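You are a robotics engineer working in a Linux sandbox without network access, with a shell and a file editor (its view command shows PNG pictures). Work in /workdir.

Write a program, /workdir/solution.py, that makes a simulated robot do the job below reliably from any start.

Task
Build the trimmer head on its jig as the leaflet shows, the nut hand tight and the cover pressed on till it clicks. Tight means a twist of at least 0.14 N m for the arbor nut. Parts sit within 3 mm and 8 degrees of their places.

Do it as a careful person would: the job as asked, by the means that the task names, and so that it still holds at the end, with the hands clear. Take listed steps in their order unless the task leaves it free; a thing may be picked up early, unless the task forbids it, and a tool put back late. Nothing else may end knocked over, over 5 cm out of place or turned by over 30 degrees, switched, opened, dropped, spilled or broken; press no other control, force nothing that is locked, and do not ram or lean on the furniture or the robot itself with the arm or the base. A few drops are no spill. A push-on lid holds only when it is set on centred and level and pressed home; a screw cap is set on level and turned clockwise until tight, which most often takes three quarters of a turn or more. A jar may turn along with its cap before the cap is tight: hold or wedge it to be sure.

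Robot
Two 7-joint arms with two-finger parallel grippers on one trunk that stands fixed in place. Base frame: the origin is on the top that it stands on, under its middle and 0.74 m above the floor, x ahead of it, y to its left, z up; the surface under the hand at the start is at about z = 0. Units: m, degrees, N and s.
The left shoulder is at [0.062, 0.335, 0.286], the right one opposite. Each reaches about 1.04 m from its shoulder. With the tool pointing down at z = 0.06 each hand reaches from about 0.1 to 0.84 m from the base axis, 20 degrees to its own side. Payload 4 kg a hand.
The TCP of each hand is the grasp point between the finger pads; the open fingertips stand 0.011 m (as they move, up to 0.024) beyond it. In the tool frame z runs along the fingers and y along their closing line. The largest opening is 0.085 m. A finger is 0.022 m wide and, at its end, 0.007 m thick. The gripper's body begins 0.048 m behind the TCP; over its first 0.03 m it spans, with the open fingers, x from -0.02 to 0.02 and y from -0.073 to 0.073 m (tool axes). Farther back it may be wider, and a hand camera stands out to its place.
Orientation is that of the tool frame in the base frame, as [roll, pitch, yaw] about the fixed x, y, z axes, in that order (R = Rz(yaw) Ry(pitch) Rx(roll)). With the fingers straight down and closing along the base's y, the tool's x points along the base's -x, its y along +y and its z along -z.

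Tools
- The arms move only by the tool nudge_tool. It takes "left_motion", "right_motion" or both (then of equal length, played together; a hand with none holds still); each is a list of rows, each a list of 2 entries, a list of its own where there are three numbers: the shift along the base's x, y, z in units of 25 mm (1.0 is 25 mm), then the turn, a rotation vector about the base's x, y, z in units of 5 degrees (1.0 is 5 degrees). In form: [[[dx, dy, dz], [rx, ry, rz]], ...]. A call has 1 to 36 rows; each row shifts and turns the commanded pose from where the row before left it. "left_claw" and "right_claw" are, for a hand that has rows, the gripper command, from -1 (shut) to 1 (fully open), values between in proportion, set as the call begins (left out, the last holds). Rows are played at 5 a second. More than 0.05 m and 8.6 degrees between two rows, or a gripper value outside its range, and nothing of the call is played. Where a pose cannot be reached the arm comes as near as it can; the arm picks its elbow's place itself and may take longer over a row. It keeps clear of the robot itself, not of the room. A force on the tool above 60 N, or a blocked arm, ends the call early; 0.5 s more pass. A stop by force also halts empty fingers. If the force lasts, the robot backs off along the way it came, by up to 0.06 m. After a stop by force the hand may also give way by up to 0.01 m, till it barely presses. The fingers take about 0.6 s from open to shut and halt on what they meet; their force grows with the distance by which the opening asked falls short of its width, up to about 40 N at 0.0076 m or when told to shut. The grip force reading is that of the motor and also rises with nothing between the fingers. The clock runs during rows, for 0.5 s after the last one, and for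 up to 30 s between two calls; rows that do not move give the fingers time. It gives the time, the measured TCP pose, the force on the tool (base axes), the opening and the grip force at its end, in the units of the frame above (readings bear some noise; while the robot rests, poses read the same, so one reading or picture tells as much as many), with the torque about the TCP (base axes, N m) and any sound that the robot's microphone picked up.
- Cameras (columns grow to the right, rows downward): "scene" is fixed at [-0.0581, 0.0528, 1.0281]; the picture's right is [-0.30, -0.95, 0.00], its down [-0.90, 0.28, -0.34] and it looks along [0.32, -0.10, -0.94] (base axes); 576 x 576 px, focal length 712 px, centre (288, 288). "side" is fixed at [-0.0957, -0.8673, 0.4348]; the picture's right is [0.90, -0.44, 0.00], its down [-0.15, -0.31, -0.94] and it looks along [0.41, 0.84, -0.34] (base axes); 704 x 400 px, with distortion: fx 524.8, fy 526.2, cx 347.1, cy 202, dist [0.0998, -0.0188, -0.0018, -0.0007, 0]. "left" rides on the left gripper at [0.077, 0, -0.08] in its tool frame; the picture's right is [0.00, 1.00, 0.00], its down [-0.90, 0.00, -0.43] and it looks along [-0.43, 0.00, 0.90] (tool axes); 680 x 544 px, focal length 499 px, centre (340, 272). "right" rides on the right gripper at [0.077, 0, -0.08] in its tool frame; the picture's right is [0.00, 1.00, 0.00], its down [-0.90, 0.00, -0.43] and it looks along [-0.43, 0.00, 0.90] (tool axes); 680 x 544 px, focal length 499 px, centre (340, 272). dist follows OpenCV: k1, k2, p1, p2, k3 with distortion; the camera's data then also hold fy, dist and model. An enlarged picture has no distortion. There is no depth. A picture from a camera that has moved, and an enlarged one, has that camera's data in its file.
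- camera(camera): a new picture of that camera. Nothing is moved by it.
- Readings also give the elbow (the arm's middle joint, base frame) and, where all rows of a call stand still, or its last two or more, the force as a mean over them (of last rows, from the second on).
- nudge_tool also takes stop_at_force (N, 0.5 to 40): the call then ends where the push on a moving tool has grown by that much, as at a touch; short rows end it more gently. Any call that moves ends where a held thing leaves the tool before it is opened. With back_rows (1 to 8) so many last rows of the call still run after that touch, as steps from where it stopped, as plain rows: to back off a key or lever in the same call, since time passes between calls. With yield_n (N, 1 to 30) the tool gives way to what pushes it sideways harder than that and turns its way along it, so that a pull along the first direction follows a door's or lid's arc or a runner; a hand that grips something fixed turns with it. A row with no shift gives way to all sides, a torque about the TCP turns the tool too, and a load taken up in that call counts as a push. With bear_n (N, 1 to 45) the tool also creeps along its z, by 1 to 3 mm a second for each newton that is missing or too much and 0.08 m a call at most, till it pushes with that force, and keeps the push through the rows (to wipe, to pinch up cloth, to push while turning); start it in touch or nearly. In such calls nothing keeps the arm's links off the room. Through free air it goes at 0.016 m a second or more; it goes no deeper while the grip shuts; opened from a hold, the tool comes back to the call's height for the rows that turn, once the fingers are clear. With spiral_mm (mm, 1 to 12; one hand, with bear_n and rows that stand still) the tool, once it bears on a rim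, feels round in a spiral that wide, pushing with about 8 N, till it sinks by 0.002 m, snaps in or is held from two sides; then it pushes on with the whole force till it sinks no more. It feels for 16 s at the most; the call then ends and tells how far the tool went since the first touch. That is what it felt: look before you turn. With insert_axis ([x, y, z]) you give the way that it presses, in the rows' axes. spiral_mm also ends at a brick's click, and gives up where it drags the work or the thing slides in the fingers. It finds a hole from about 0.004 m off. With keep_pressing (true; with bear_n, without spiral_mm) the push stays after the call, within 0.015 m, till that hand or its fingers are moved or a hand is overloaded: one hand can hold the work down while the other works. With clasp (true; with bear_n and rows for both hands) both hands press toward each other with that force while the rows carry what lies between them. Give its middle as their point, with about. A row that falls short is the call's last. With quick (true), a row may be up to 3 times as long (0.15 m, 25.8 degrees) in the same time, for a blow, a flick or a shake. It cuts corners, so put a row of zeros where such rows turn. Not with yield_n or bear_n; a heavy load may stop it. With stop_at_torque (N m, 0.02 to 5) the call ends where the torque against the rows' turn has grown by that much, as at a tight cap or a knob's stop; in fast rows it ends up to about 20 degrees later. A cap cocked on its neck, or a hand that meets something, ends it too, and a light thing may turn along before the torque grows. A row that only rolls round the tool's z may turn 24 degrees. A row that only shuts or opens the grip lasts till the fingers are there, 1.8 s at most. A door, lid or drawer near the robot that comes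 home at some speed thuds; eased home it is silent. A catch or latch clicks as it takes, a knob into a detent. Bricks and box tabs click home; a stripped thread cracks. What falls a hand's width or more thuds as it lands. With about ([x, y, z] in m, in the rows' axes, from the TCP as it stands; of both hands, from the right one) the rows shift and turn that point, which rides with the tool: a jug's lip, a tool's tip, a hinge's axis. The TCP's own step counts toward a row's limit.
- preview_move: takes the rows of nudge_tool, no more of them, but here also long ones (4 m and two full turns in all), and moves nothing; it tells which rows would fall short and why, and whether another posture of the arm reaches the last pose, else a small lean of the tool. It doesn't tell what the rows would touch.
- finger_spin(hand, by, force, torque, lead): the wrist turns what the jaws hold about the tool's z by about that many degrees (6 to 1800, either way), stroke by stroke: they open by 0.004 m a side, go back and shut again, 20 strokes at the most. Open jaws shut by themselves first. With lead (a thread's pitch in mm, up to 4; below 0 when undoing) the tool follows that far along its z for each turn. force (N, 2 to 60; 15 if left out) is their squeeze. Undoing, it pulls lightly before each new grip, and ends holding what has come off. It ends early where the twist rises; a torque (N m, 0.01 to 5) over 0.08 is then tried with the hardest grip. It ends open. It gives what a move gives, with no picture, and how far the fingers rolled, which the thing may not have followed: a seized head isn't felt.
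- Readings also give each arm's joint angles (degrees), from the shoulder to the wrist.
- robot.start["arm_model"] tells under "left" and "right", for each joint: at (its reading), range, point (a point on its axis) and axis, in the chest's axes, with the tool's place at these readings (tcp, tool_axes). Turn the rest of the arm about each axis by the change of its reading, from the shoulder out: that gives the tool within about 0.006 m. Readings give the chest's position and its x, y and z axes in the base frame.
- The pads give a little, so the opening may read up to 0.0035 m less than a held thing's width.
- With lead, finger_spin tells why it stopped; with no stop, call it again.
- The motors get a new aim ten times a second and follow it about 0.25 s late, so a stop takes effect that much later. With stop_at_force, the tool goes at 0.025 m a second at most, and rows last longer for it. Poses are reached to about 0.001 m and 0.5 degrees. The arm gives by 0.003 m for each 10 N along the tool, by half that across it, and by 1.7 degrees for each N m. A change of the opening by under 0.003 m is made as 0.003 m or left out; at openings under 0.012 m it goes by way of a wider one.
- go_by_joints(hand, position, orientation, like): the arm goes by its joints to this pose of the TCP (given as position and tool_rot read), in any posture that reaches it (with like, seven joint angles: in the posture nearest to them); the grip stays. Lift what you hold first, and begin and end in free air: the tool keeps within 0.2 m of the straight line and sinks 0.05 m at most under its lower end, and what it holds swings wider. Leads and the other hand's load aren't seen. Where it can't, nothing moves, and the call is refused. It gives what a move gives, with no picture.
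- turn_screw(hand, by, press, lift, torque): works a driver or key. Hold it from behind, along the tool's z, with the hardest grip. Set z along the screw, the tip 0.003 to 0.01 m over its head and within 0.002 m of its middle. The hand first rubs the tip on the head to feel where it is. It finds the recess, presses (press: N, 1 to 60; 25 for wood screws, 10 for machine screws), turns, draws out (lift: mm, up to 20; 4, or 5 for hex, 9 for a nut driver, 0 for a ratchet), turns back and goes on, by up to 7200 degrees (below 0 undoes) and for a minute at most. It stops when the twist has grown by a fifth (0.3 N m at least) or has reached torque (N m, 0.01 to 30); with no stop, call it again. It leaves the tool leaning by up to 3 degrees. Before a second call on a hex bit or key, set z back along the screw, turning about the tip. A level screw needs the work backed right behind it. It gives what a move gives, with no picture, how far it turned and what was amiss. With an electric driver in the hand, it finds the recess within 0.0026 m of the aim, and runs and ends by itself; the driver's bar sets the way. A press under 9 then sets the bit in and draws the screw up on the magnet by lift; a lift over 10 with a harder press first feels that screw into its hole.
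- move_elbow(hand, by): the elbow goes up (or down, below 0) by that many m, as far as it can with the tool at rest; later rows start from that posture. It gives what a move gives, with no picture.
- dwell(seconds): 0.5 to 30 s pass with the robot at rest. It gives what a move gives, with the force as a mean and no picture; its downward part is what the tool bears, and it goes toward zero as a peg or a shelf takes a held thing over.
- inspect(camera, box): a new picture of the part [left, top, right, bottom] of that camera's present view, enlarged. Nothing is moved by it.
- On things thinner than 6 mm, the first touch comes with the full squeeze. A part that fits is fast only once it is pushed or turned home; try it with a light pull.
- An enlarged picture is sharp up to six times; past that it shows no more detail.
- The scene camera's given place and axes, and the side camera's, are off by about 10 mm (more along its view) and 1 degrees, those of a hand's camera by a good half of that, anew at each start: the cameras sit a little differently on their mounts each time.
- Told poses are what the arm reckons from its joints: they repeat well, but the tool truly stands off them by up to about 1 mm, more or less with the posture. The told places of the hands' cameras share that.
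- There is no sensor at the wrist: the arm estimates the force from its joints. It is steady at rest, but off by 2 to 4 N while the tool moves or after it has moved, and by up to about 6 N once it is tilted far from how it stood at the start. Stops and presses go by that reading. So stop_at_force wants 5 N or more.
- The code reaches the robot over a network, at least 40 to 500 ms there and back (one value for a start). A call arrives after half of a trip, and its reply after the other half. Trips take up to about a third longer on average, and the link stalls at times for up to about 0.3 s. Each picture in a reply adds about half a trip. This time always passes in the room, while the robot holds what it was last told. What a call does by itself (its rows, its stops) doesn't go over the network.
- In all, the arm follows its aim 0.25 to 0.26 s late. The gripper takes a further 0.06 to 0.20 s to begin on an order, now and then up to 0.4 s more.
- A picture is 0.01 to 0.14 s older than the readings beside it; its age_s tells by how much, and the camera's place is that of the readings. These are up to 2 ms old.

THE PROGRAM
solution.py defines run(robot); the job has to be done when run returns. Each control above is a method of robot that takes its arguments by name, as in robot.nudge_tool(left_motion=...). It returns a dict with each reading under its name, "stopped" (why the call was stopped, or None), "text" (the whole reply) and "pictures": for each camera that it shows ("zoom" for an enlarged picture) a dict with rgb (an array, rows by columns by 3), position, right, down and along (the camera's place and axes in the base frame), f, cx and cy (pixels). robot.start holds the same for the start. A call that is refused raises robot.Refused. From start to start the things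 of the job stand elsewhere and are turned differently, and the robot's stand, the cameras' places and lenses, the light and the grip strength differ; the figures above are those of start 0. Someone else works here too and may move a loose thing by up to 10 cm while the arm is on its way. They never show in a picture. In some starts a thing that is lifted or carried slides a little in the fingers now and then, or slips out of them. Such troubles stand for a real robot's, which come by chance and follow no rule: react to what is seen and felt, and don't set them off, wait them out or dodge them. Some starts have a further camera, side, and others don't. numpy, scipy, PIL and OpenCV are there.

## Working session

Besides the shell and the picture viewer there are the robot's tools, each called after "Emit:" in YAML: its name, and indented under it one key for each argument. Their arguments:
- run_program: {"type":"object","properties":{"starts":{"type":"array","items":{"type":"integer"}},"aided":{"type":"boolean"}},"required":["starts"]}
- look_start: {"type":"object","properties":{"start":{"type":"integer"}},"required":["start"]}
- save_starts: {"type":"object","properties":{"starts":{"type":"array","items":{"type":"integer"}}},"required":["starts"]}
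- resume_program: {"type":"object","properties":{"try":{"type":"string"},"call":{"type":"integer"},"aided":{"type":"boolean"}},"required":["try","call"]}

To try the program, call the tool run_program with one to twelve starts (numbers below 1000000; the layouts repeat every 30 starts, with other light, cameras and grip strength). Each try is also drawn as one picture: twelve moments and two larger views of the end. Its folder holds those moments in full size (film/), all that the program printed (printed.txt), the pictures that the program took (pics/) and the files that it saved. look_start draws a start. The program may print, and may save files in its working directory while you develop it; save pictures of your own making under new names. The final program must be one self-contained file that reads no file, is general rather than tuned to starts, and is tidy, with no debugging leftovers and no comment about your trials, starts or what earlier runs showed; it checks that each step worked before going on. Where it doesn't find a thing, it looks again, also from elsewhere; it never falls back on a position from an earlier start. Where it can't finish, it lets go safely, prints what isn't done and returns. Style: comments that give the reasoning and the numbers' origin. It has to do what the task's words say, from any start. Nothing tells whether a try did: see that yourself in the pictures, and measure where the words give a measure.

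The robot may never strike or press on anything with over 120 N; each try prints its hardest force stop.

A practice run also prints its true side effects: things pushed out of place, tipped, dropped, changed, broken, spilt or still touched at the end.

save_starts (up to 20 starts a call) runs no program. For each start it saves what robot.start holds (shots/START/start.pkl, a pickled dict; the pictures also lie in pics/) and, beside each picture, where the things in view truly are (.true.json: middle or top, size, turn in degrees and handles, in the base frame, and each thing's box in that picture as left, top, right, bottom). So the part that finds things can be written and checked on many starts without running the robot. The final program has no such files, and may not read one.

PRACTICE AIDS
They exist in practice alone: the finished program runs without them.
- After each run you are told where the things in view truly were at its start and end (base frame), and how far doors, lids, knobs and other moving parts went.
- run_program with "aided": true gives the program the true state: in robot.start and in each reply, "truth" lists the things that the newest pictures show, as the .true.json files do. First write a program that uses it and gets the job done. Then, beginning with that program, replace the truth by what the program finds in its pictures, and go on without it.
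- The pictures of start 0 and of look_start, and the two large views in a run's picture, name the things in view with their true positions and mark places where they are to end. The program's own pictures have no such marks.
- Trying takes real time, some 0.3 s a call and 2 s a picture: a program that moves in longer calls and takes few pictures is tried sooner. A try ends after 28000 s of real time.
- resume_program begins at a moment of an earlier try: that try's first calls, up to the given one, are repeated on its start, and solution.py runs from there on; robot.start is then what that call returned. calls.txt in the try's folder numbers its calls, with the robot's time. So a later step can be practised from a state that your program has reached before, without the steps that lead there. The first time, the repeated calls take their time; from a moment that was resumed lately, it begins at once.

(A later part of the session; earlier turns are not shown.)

```bash
cd /workdir && ls && ls src dev && cat build.sh && wc -l src/*.py dev/debug.py && cat src/00_head.py src/10_geometry.py src/20_shapes.py
```

```text
__pycache__
build.sh
dev
pics
runs
shots
solution.py
src
start0
truth30.json
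dev:
arm_old.py
b3.py
base0.py
base1.py
bundle.py
bundle2.py
cal0.pkl
cal1.pkl
debug.py
e1.py
e2.py
e3.py
e4.py
e5.py
e6.py
e7.py
lib.py
log.py
m1.py
m2.py
m3.py
m4.py
m5.py
m6.py
m7.py
mech.py
mont.py
shapes_fit.py
state26.pkl
t1.py
t2.py
t3.py
t4.py
t5.py
tri.py

src:
00_head.py
10_geometry.py
20_shapes.py
30_vision.py
35_parts.py
40_find.py
50_arm.py
60_plan.py
70_job.py
#!/bin/sh
cd /workdir; if [ "$1" = final ]; then cat src/*.py > solution.py; else cat src/*.py dev/debug.py $1 > solution.py; fi; python3 -m py_compile solution.py
   20 src/00_head.py
   73 src/10_geometry.py
  234 src/20_shapes.py
  160 src/30_vision.py
  162 src/35_parts.py
  172 src/40_find.py
  160 src/50_arm.py
  156 src/60_plan.py
  415 src/70_job.py
   65 dev/debug.py
 1617 total
"""Build the trimmer head on its jig: housing, nut, two eyelets, spring, spool, knob, cover.

The scene camera finds the jig and the parts by colour and outline. Each hand camera is
then calibrated on the jig and measures each part three times: where it lies, how it sits
in the fingers, and how it sits in the head. Parts are lowered by touch, searched in where
they catch, and pressed home. A part that can't be gripped the way it is fitted (too far,
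hemmed in, fallen over) is first stood upright on a free spot.
"""

import itertools
from dataclasses import dataclass
from typing import Callable

import cv2
import numpy as np
from numpy.linalg import inv, norm
from scipy.optimize import least_squares
from scipy.spatial.transform import Rotation


# ---------------------------------------------------------------------------
# Geometry. Lengths are in mm and angles in degrees throughout; a pose is a
# 4 x 4 matrix.
# ---------------------------------------------------------------------------

def frame(origin=(0, 0, 0), axes=None):
    pose = np.eye(4)
    pose[:3, 3] = origin
    if axes is not None:
        pose[:3, :3] = axes
    return pose


def turn(vector):
    return Rotation.from_rotvec(vector, degrees=True).as_matrix()


def turn_between(a, b):
    """The rotation vector, in the outer axes, that turns pose a into pose b."""
    return Rotation.from_matrix(b[:3, :3] @ a[:3, :3].T).as_rotvec(degrees=True)


def upright(x, y, z=0.0, yaw=0.0):
    return frame((x, y, z), turn([0, 0, yaw]))


def apply(pose, points):
    return np.asarray(points, float) @ pose[:3, :3].T + pose[:3, 3]


def shifted(pose, by):
    return frame(pose[:3, 3] + by, pose[:3, :3])


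def raised(pose, by):
    return shifted(pose, [0, 0, by])


def varied(pose, change, pivot=(0, 0, 0)):
    """The pose shifted by change[:3] and turned by change[3:] about its own point pivot."""
    axes = turn(change[3:]) @ pose[:3, :3]
    return frame(apply(pose, pivot) + change[:3] - axes @ np.asarray(pivot, float), axes)


def yaw_of(pose):
    return np.degrees(np.arctan2(pose[1, 0], pose[0, 0]))


def tilt_of(pose):
    return np.degrees(np.arccos(np.clip(pose[2, 2], -1, 1)))


def bearing(vector):
    return np.degrees(np.arctan2(vector[1], vector[0]))


def toward(angle):
    return np.array([np.cos(np.radians(angle)), np.sin(np.radians(angle)), 0.0])


def wrap(angle, period=360.0):
    return (angle + period / 2) % period - period / 2


def unit(vectors):
    return vectors / np.maximum(norm(vectors, axis=-1, keepdims=True), 1e-9)


def apart(a, b):
    """Distance of two poses as seen from above."""
    return norm(a[:2, 3] - b[:2, 3])


# ---------------------------------------------------------------------------
# Shapes. The sizes are triangulated from hand camera pictures of the parts.
# Each frame has its origin in the middle of the foot and z up, and lies as
# the jig's frame once the part is fitted: the label at -x, the slots at +-y.
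# ---------------------------------------------------------------------------

SIDES = (1, -1)
SKIN = 0.1      # solids are this much thinner than their edges, so as not to hide them


def line(a, b, count):
    a, b = np.array(a, float), np.array(b, float)
    share = (np.arange(count)[:, None] + 0.5) / count
    return a + share * (b - a), np.tile(unit(b - a), (count, 1))


def arc(radius, z, count, start=0.0, end=360.0):
    angle = np.radians(start + (np.arange(count) + 0.5) / count * (end - start))
    cos, sin, zero = np.cos(angle), np.sin(angle), np.zeros(count)
    return (np.column_stack([radius * cos, radius * sin, zero + z]),
            np.column_stack([-sin, cos, zero]))


def loop(corners, count):
    return [line(a, b, count) for a, b in zip(corners, np.roll(corners, -1, 0))]


def rectangle(x0, x1, half_width, z):
    return [(x0, -half_width, z), (x1, -half_width, z), (x1, half_width, z), (x0, half_width, z)]


class Shape:
    """Edges to look for, and a solid(x, y, z, r) that tells which of them are hidden.

    contour(eye) adds the outlines of smooth surfaces, which depend on the viewpoint;
    slack is how closely (mm) the edges follow the real ones.
    """

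    def __init__(self, radius, height, edges, solid, contour=None, slack=0.2):
        self.radius, self.height, self.slack = radius, height, slack
        self.edges, self.solid, self.contour = edges, solid, contour
        self.middle = np.array([0, 0, height / 2])
        outline = edges or contour(np.array([1000.0, 0, 0]))
        self.hull = np.vstack([points for points, _ in outline])

    def hides(self, points, eye):
        rays = unit(eye - points)
        size = np.hypot(self.radius, self.height / 2)
        first = np.maximum(np.sum((self.middle - points) * rays, axis=1) - size, 0.6)
        steps = first[:, None] + np.arange(0, 2 * size, np.clip(size / 40, 0.6, 1.5))
        x, y, z = (points.T[..., None] + rays.T[..., None] * steps).astype(np.float32)
        return self.solid(x, y, z, np.sqrt(x * x + y * y)).any(1)

    def edges_from(self, eye):
        edges = self.edges + (self.contour(eye) if self.contour else [])
        points, tangents = (np.vstack(column) for column in zip(*edges))
        shown = ~self.hides(points, eye)
        return points[shown], tangents[shown]


def between(value, low, high):
    return (value > low + SKIN) & (value < high - SKIN)


def turned_contour(profile):
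    """Outline of a turned surface given by rows of radius, z and the normal's elevation."""
    r, z, elevation = np.array(profile, float).T
    nr, nz = np.cos(np.radians(elevation)), np.sin(np.radians(elevation))

    def contour(eye):
        cos = (nr * r + nz * (z - eye[2])) / (nr * max(np.hypot(*eye[:2]), 1e-3))
        grazed = np.abs(cos) < 1
        edges = []
        for side in SIDES:
            angle = np.arctan2(eye[1], eye[0]) + side * np.arccos(np.clip(cos, -1, 1))
            points = np.column_stack([r * np.cos(angle), r * np.sin(angle), z])[grazed]
            normals = np.column_stack([nr * np.cos(angle), nr * np.sin(angle), nz])[grazed]
            spaced = np.unique(np.round(points / 2.5), axis=0, return_index=True)[1]
            edges.append((points[spaced], unit(np.cross(normals, eye - points))[spaced]))
        return edges
    return contour


def jig_shape():
    edges = loop(rectangle(-65, 65, 65, 10), 20) + loop(rectangle(-61.7, -44.5, 37.15, 10.4), 12)
    edges += [arc(16, 45, 60), arc(4, 67, 24), arc(19, 13, 24)]     # post, stud's tip, collar
    edges += [line((-4, side * y, z), (4, side * y, z), 6)
              for side in SIDES for y, z in ((6, 53), (7, 45))]     # the key's flats

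    def solid(x, y, z, r):
        return ((r < 16 - SKIN) & between(z, 0, 45) | (r < 5) & between(z, 0, 66)
                | (r < 9) & between(y, -7, 7) & between(z, 0, 50))
    return Shape(20, 67, edges, solid, turned_contour([(16, z, 0) for z in range(20, 42, 3)]))


def housing_shape():
    edges = [arc(13.9, 8, 30), arc(13.9, 4, 20)]                    # hub
    for radius, flat in ((51.8, 49.5), (48.15, 46.5)):              # the wall, outside and inside
        half = np.degrees(np.arcsin(flat / radius))
        end = np.sqrt(radius ** 2 - flat ** 2)
        edges += [arc(radius, 36, 40, middle - half, middle + half) for middle in (0, 180)]
        for side, y in itertools.product(SIDES, (flat, -flat)):     # flats and slots
            edges += [line((side * 7, y, 36), (side * end, y, 36), 3),
                      line((side * 7, y, 36), (side * 7, y, 20), 5),
                      line((0, y, 20), (side * 7, y, 20), 3)]
    edges += [line((a * 7, b * 46.5, 36), (a * 7, b * 49.5, 36), 4) for a in SIDES for b in SIDES]
    edges += [line((-5, side * 7.5, 8), (5, side * 7.5, 8), 6) for side in SIDES]
    for middle in (0, 180):                                         # keyed hole and foot
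        edges += [arc(10, 8, 8, middle - 45, middle + 45),
                  arc(51.8, 0, 16, middle - 70, middle + 70)]

    def solid(x, y, z, r):
        wall = ((r > 48.15 + SKIN) | (abs(y) > 46.5 + SKIN)) & ((abs(x) > 7.1) | (z < 19.9))
        return ((r < 51.8 - SKIN) & between(y, -49.5, 49.5) & between(z, 0, 36)
                & (wall | (r < 13.9 - SKIN) & (z < 8 - SKIN) | (z < 4 - SKIN)))
    return Shape(52, 36, edges, solid)


def nut_shape():
    corners = np.array([9.5 / np.cos(np.pi / 6) * toward(a) for a in range(0, 360, 60)])
    top = corners + [0, 0, 16]
    edges = loop(top, 8) + loop(corners, 5) + [arc(5.5, 16, 30), arc(5.5, 0, 16)]
    edges += [line(a, b, 6) for a, b in zip(corners, top)]

    def solid(x, y, z, r):
        across = np.maximum(abs(y), abs(y) / 2 + abs(x) * np.cos(np.pi / 6))
        return (across < 9.5 - SKIN / 2) & (r > 5.5 + SKIN) & between(z, 0, 16)
    return Shape(11, 16, edges, solid)


def eyelet_shape():
    """Two flanges of 18 x 16 x 1.55 on a core 13.3 wide; the rims are slightly rounded."""
    edges = []
    for a in SIDES:
        for z in (0.15, 15.85):
            edges += [line((-9, a * y, z), (9, a * y, z), 10) for y in (2, 3.55)]
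            edges += [line((a * 6.65, -2, z), (a * 6.65, 2, z), 5)]
            edges += [line((a * 9, b * 2.2, z), (a * 9, b * 3.35, z), 3) for b in SIDES]
        edges += [line((a * 9, b * y, 0), (a * 9, b * y, 16), 9) for b in SIDES for y in (2, 3.55)]
        points, tangents = arc(2.6, a * 3.55, 12)
        edges.append((points[:, [0, 2, 1]] + [0, 0, 8], tangents[:, [0, 2, 1]]))

    def solid(x, y, z, _):
        return (between(x, -9, 9) & (abs(y) < 3.52) & between(z, 0.15, 15.85)
                & (between(x, -6.65, 6.65) | (abs(y) > 2.03)))
    return Shape(9.7, 16, edges, solid)


def spring_shape():
    """4.5 turns of 2.7 mm wire at a pitch of 6.7, closed at both ends."""
    def rise(turns):
        return np.clip(12 + 6.7 * (turns - 2.25), 1.3, 22.2)

    turns = np.linspace(0, 4.5, 180)
    wire = np.column_stack([15.8 * np.cos(2 * np.pi * turns), 15.8 * np.sin(2 * np.pi * turns),
                            rise(turns)])
    tangents = unit(np.gradient(wire, axis=0))

    def contour(eye):
        aside = 1.35 * unit(np.cross(tangents, eye - wire))
        return [(wire + side * aside, tangents) for side in SIDES]

    def solid(x, y, z, r):
        inside = abs(r - 15.8) < 1.25
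        along = np.arctan2(y[inside], x[inside]) / (2 * np.pi) % 1 + np.arange(5)[:, None]
        gap = np.hypot(r[inside] - 15.8, z[inside] - rise(along))
        inside[inside] = np.any((gap < 1.25) & (along < 4.5), axis=0)
        return inside
    return Shape(17, 24, [], solid, contour, slack=0.35)


def spool_shape():
    edges = [arc(41.1, 22.7, 90), arc(41.1, 19.3, 40), arc(41.1, 0.4, 40),  # flanges
             arc(12, 22.7, 16), arc(12, 33.9, 24)]                          # boss

    def solid(x, y, z, r):
        return (r < 41.1 - SKIN) & between(z, 0.4, 22.7) | (r < 12 - SKIN) & between(z, 1, 33.9)
    return Shape(41.2, 35, edges, solid, slack=0.35)


def knob_shape():
    corner, centre = 5.9, 19.8      # the crown's rounding and the height of its centre
    profile = [(21.8 - corner + corner * np.cos(np.radians(a)),
                centre + corner * np.sin(np.radians(a)), a) for a in np.arange(0, 75, 0.1)]
    profile += [(21.8, z, 0) for z in range(5, 19, 3)]

    def solid(x, y, z, r):
        crown = np.hypot(np.maximum(r - 21.8 + corner, 0), np.maximum(z - centre, 0))
        return (r < 27 - SKIN) & between(z, 0.2, 2.9) | (crown < corner - 0.3) & (z > 1)
    return Shape(27, 28, [arc(27, 2.9, 60), arc(27, 0.2, 40), arc(21.8, 2.9, 30)], solid,
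                 turned_contour(profile), slack=0.35)


def cover_shape():
    edges = [arc(55.6, 7.8, 90), arc(55.6, 0.4, 50),                        # skirt
             arc(25.8, 19.2, 50), arc(23, 19.2, 50), arc(23, 6, 30)]        # collar

    def solid(x, y, z, r):
        return (between(r, 23, 55.6) & between(z, 6, 7.8) | between(r, 52, 55.6)
                & between(z, 0.4, 7) | between(r, 23, 25.8) & between(z, 6, 19.2))
    return Shape(55.6, 19.2, edges, solid, slack=0.35)


LEAFLET_SLOPE = 60.0


def on_leaflet(across, up):
    """A point of the leaflet, an A3 board that leans back from its lower edge along +x."""
    cos, sin, _ = toward(LEAFLET_SLOPE)
    return up * cos, across, 4 + up * sin


LEAFLET_CORNERS = [on_leaflet(-210, 0), on_leaflet(210, 0),
                   on_leaflet(210, 300), on_leaflet(-210, 300)]
LEAFLET = Shape(1, 0, loop(LEAFLET_CORNERS, 50), lambda x, y, z, r: r < 0, slack=2.5)
JIG = jig_shape()


def finger_tip(opening):
    """How far the fingertips stand beyond the TCP. They swing on 57 mm links, which
    gives the stated 11 mm when open and 24 mm when shut."""
    return np.sqrt(57.15 ** 2 - (opening / 2 - 5.5) ** 2) - 32.8


def fingers_shape(opening):
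    """The fingers in the tool's frame, as something that hides edges."""
    tip = finger_tip(opening)

    def solid(x, y, z, _):
        out = abs(y) - opening / 2
        return (abs(x) < 11.7) & (z < tip + 0.7) & (out > -0.2) & (out < 8.5 + (tip - z) / 3)
    return Shape(opening / 2 + 45, 0, [], solid)
```

```bash
cd /workdir && cat src/30_vision.py src/35_parts.py
```

```text
# ---------------------------------------------------------------------------
# Measuring: the edges of a shape are laid on the edges in a picture.
# ---------------------------------------------------------------------------

EDGE = 0.012    # least slope of log brightness per pixel that stands out of the grain


class View:
    """A picture and the pose of its camera (x right, y down, z along the view)."""

    def __init__(self, picture, correction=np.eye(4)):
        self.rgb = np.asarray(picture["rgb"])
        self.f = float(picture["f"])
        # The told centre counts from the picture's corner, arrays from a pixel's middle.
        self.centre = np.array([picture["cx"], picture["cy"]], float) - 0.5
        axes = np.column_stack([picture[key] for key in ("right", "down", "along")])
        self.told = frame(1000 * np.asarray(picture["position"], float),
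                          Rotation.from_matrix(axes).as_matrix())
        self.pose = self.told @ correction
        self.screens = []       # (shape, pose) of things that may hide what is measured
        self._slopes = {}

    def project(self, points, pose=None):
        local = apply(inv(self.pose if pose is None else pose), points)
        return self.centre + self.f * local[..., :2] / np.maximum(local[..., 2:], 1.0)

    def on_level(self, pixels, z):
        """Where the rays through these pixels meet the level z."""
        flat = (np.asarray(pixels, float) - self.centre) / self.f
        rays = flat @ self.pose[:3, :2].T + self.pose[:3, 2]
        return self.pose[:3, 3] + rays * (z - self.pose[2, 3]) / np.minimum(rays[..., 2:], -1e-3)

    def pixels_per_mm(self, point):
        return self.f / max(apply(inv(self.pose), point)[2], 1.0)

    def contains(self, pixels, margin=3):
        size = np.array(self.rgb.shape[1::-1])
        return np.all((pixels >= margin) & (pixels <= size - 1 - margin), axis=-1)

    def slopes(self, blur):
        """Products of the colour gradients. Logarithms make an edge on the black
        housing count like one on the white spool, in any light."""
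        if blur not in self._slopes:
            image = cv2.GaussianBlur(np.log(self.rgb.astype(np.float32) + 25), (0, 0), blur)
            gx, gy = (cv2.Sobel(image, cv2.CV_32F, *order, scale=blur / 8)
                      for order in ((1, 0), (0, 1)))
            self._slopes[blur] = np.dstack([(gx * gx - gy * gy).mean(2), 2 * (gx * gy).mean(2)])
        return self._slopes[blur]

    def strength(self, pixels, normals, blur):
        """Edge strength at pixels (n, m, 2) for edges that run across normals (n, 2)."""
        slopes = cv2.remap(self.slopes(blur), pixels.astype(np.float32), None, cv2.INTER_LINEAR)
        nx, ny = normals.astype(np.float32).T[:, :, None]
        return np.sqrt(np.maximum(slopes[..., 0] * (nx * nx - ny * ny)
                                  + slopes[..., 1] * 2 * nx * ny, 0))

    def outline(self, shape, pose, margin=3):
        """The shape's edge points in sight: in its own frame, as pixels, and their normals."""
        eye = self.pose[:3, 3]
        points, tangents = shape.edges_from(apply(inv(pose), eye))
        world = apply(pose, points)
        pixels = self.project(world)
        along = self.project(apply(pose, points + 0.1 * tangents)) - pixels
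        keep = self.contains(pixels, margin)
        keep &= norm(along, axis=1) > 0.02 * self.pixels_per_mm(pose[:3, 3])    # not end-on
        for screen, place in self.screens:
            back = inv(place)
            keep[keep] = ~screen.hides(apply(back, world[keep]), apply(back, eye))
        return points[keep], pixels[keep], unit(along[keep][:, ::-1] * [1, -1])

    def match(self, shape, pose, reach):
        """For each edge point the best picture edge within reach pixels across it.
        Gives the points, their normals, the edges' pixels and their distance (inf: none)."""
        points, pixels, normals = self.outline(shape, pose)
        if not len(points):
            return points, normals, pixels, np.zeros(0)
        steps = np.arange(-np.ceil(reach) - 1, np.ceil(reach) + 1.1, 0.5)
        power = self.strength(pixels[:, None] + steps[:, None] * normals[:, None], normals, 1.0)
        before, here, after = power[:, :-4], power[:, 2:-2], power[:, 4:]
        peak = (here >= power[:, 1:-3]) & (here >= power[:, 3:-1]) & (here > EDGE)
        merit = peak * here / (here + 2 * EDGE) * np.exp(-(steps[2:-2] / reach) ** 2)
        best = np.arange(len(points)), merit.argmax(1)
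        bend = np.maximum(2 * here[best] - before[best] - after[best], 1e-6)
        offset = steps[2:-2][best[1]] + np.clip((after[best] - before[best]) / bend / 2, -0.6, 0.6)
        return (points, normals, pixels + offset[:, None] * normals,
                np.where(merit[best] > 0, np.abs(offset), np.inf))

    def support(self, shape, pose):
        """The share of the shape's edges in sight that the picture bears out."""
        slack = max(1.0, shape.slack * self.pixels_per_mm(pose[:3, 3]))
        distance = self.match(shape, pose, 1.5 * slack)[3]
        return np.sum(distance < slack) / max(len(distance), 40)


def adjust(arrange, spread, reach):
    """Robust least squares over edge distances.

    arrange(x) lists (view, camera pose, shape, shape's pose) for the unknowns x, whose
    expected sizes are spread (0 holds one fixed). Edges are first sought within reach mm.
    """
    spread = np.asarray(spread, float)
    free = np.flatnonzero(spread)
    x = np.zeros(len(spread))
    for share in (1, 1, 0.6, 0.6, 0.35, 0.2, 0.1, 0.1):
        pairs = []
        for view, camera, shape, pose in arrange(x):
            view.pose = camera
            window = max(2.0, max(reach * share, shape.slack) * view.pixels_per_mm(pose[:3, 3]))
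            points, normals, targets, distance = view.match(shape, pose, window)
            found = np.isfinite(distance)
            pairs.append((points[found], normals[found] / window, targets[found]))

        def misses(values):
            return np.concatenate([
                np.sum((view.project(apply(pose, points), camera) - targets) * normals, axis=1)
                for (view, camera, _, pose), (points, normals, targets)
                in zip(arrange(values), pairs)])

        miss = misses(x)
        slope = np.column_stack([(misses(x + 1e-3 * np.eye(len(x))[i]) - miss) / 1e-3
                                 for i in free])
        step = np.zeros(len(free))
        for scale in (1.0, 0.5, 0.3, 0.3):
            weighted = slope.T / (1 + ((miss + slope @ step) / scale) ** 2) ** 2
            step = -np.linalg.solve(weighted @ slope + np.diag(spread[free] ** -2),
                                    weighted @ miss + x[free] / spread[free] ** 2)
        x[free] += step
    return x


def refine(views, shape, pose, spread, reach):
    """The pose that fits the views best near this one, and its support."""
    x = adjust(lambda x: [(view, view.pose, shape, varied(pose, x, shape.middle))
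                          for view in views], spread, reach)
    pose = varied(pose, x, shape.middle)
    return pose, np.mean([view.support(shape, pose) for view in views])


def sweep(view, shape, poses, span, step, axes=((1, 0, 0), (0, 1, 0)), keep=3):
    """Slide each of the poses over a grid of +-span mm along two axes; gives the best few."""
    line = np.arange(-round(span / step), round(span / step) + 1) * step
    grid = np.stack(np.meshgrid(line, line), -1).reshape(-1, 2).astype(np.float32)
    axes = np.asarray(axes, float)
    blur = max(1.0, round(1.2 * step * view.pixels_per_mm(poses[0][:3, 3])) / 2)
    found = []
    for pose in poses:
        points, pixels, normals = view.outline(shape, pose, margin=-200)
        if len(points) < 20:
            continue
        world = apply(pose, points)
        drift = np.stack([view.project(world + axis) - pixels for axis in axes], 1)
        power = view.strength(pixels[:, None].astype(np.float32)
                              + grid @ drift.astype(np.float32), normals, blur)
        score = (power / (power + 3 * EDGE)).mean(0).reshape(len(line), -1)
        peaks = np.flatnonzero(score >= cv2.dilate(score, np.ones((5, 5))))
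        for i in peaks[np.argsort(-score.flat[peaks])[:keep]]:
            found.append((score.flat[i], shifted(pose, grid[i] @ axes)))
    return [pose for _, pose in sorted(found, key=lambda item: -item[0])[:keep]]


# ---------------------------------------------------------------------------
# Bulk: the room that things take up, as functions that give a point's distance.
# ---------------------------------------------------------------------------

def beyond(value, low, high):
    return np.maximum(np.maximum(low - value, value - high), 0)


def drum(outer, low, high, inner=0.0):
    return lambda x, y, z: np.sqrt(beyond(np.sqrt(x * x + y * y), inner, outer) ** 2
                                   + beyond(z, low, high) ** 2)


def block(x0, x1, half_width, low, high):
    return lambda x, y, z: np.sqrt(beyond(x, x0, x1) ** 2 + beyond(y, -half_width, half_width) ** 2
                                   + beyond(z, low, high) ** 2)


def leaflet_bulk(x, y, z):
    """The board and its stand, 10 mm larger all round as the scene camera places it."""
    cos, sin, _ = toward(LEAFLET_SLOPE)
    return block(-10, 200, 220, -10, 315)(x * sin - z * cos, y, x * cos + z * sin)


def clearance(things, centres, radii):
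    """The least gap between balls (centres: ..., n, 3) and things, given as (bulk, pose)."""
    least = np.full(centres.shape[:-2], np.inf)
    for bulk, pose in things:
        local = np.moveaxis(apply(inv(pose), centres), -1, 0).astype(np.float32, order="C")
        for distance in bulk:
            least = np.minimum(least, np.min(distance(*local) - radii, axis=-1))
    return least


def hand_balls(opening, width):
    """Balls that fill the hand (tool frame) while it closes from opening to width.
    The pads' corners are balls of no size; the sizes behind them are read off pictures."""
    y, tip = opening / 2, finger_tip(width)
    finger = [(x, y + out, tip - up, 0)
              for x in (4, 11) for out in (0, 7.5) for up in (0, 9, 18, 30)]
    finger += [(7, y + 12, tip - 8, 0), (7, y + 14, tip - 20, 0), (4, y + 10, tip - 35, 9),
               (12, y + 9, tip - 45, 8), (6, y + 24, tip - 51, 9),
               (4, y / 2 + 42, -52, 13), (10, y / 2 + 11, -52, 11), (4, 58, -72, 15)]
    balls = [(a * x, b * y, z, r) for x, y, z, r in finger for a in SIDES for b in SIDES]
    balls += [(0, 18, -92, 32), (0, -18, -92, 32), (0, 0, -120, 44),        # palm
              (82, 0, -90, 30), (45, 0, -165, 45)]                          # camera, its mount
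    balls += [(0, 0, z, 55) for z in (-165, -215, -265, -310)]              # wrist
    balls = np.array(balls, float)
    return balls[:, :3], balls[:, 3]


JIG_BULK = [block(-65, 65, 65, 0, 10), drum(19, 0, 45), drum(10, 0, 67)]
BOLT_BULK = [drum(6, 0, 15)]
LEAFLET_BULK = [leaflet_bulk, block(230, 2000, 2000, 0, 2000)]      # a wall may stand behind it
TRUNK_BULK = [block(-130, 70, 45, 0, 110), block(-200, 30, 30, 0, 1000)]
ARM_BASE_BULK = [drum(50, 0, 330)]


# ---------------------------------------------------------------------------
# The parts.
# ---------------------------------------------------------------------------

@dataclass
class Grip:
    """A pair of faces to take a part by. They span the heights low to high and +-breadth."""
    width: float
    headings: range         # of the tool's x, in the part's frame
    low: float
    high: float
    breadth: float = 0.0
    offset: float = 0.0     # of their middle from the part's axis, along the closing line
    least: float = 5.0      # so much of their height the pads must cover
    fits: bool = True       # the fingers aren't in the way when the part goes in


@dataclass(eq=False)
class Kind:
    name: str
    shape: Shape
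    bulk: list
    colour: Callable        # of lightness, redness and yellowness, as given by tints()
    grips: list
    seats: list             # (y, z) of its foot in the jig's frame
    entry: float            # so far above the seat it first meets the head
    base: str               # what centres it
    period: float = 0.0     # it looks the same after this turn; 0: after any
    keyed: bool = False     # it goes in only turned as the jig, or half a turn from that
    snug: float = 0.0       # the last stretch of its way in takes force
    press: float = 12.0     # N that it is pushed home with at the least
    lying: tuple = ()       # the turns that lay it down; such parts have two like ends


@dataclass(eq=False)
class Part:
    kind: Kind
    pose: np.ndarray


def middle_of(part):
    return apply(part.pose, part.kind.shape.middle)


def steel(light, red, yellow):
    """Grey, and busy with highlights and shadows, which the table's stains aren't."""
    contrast = cv2.morphologyEx(light, cv2.MORPH_GRADIENT, np.ones((5, 5)))
    grey = (red > -0.26) & (red < 0.1) & (yellow > -0.4) & (yellow < 0.08)
    return grey * np.clip(2 * contrast - 0.2, 0, 1)


def brass(_, red, yellow):
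    return (red > -0.1) * (red < 0.5) * np.clip(4 * (yellow - np.maximum(red, 0.1)), 0, 1)


def black(light, red, yellow):
    return (light < -0.7) & (yellow < -0.1) & (abs(red + 0.12) < 0.13)


def white(light, _, yellow):
    return (light > 0) & (yellow > -0.24) & (yellow < -0.06)


def orange(_, red, yellow):
    return (red > 0.5) & (yellow > 0.1)


def purple(_, red, yellow):
    return (red > 0.05) & (yellow < -0.33)


def blue(_, red, yellow):
    return (red < -0.25) & (yellow < -0.3)


ALL_ROUND = range(0, 360, 15)
OFF_THE_SLOTS = [side + angle for side in (90, 270) for angle in range(-45, 46, 15)]

# The seats stack up from the post's top at 45: the housing's floor is 4 thick, its hub 8,
# its slots begin at 20 and its rim is at 36; the spool rides on the spring 4.7 above the floor.
HOUSING = Kind("housing", housing_shape(), [drum(52, 0, 36, 46.5), drum(52, 0, 4), drum(14, 0, 8)],
               black, [Grip(5, OFF_THE_SLOTS, 18, 36, breadth=6, offset=49.4)],
               [(0, 45)], entry=22, base="jig", period=180, keyed=True)
NUT = Kind("nut", nut_shape(), [drum(11, 0, 16)], steel,
           [Grip(19, range(0, 360, 60), 4, 16, breadth=5, least=4),
            Grip(21.9, range(30, 360, 60), 0, 16, fits=False)],
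           [(0, 53)], entry=14, base="jig", period=60, lying=((90, 0, 0),))
EYELET = Kind("eyelet", eyelet_shape(), [block(-9, 9, 3.55, 0, 16)], brass,
              [Grip(7.1, range(0, 360, 180), 5, 16, breadth=8, least=3.5),
               Grip(18, range(90, 360, 180), 0, 16, breadth=3.3, least=2, fits=False)],
              [(47.8, 65), (-47.8, 65)], entry=16, base="housing", period=180, keyed=True,
              lying=((90, 0, 0), (0, 90, 0)))
SPRING = Kind("spring", spring_shape(), [drum(17.2, 0, 24)], steel, [Grip(34.4, ALL_ROUND, 7, 24)],
              [(0, 49)], entry=20, base="housing", period=360,
              lying=tuple(90 * toward(angle) for angle in range(0, 360, 60)))
SPOOL = Kind("spool", spool_shape(), [drum(41.2, 0, 23), drum(12, 0, 35)], white,
             [Grip(24, ALL_ROUND, 24.5, 34)], [(0, 53.7)], entry=28, base="housing")
KNOB = Kind("knob", knob_shape(), [drum(27, 0, 3), drum(22, 0, 28)], orange,
            [Grip(44, ALL_ROUND, 5, 20)], [(0, 76.7)], entry=13, base="spool", snug=8, press=25)
COVER = Kind("cover", cover_shape(), [drum(55.6, 0, 8), drum(26, 0, 19.2)], purple,
             [Grip(51.8, ALL_ROUND, 9.5, 19)], [(0, 76)], entry=25, base="housing", snug=3)
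STEPS = [HOUSING, NUT, EYELET, EYELET, SPRING, SPOOL, KNOB, COVER]      # the leaflet's order
```

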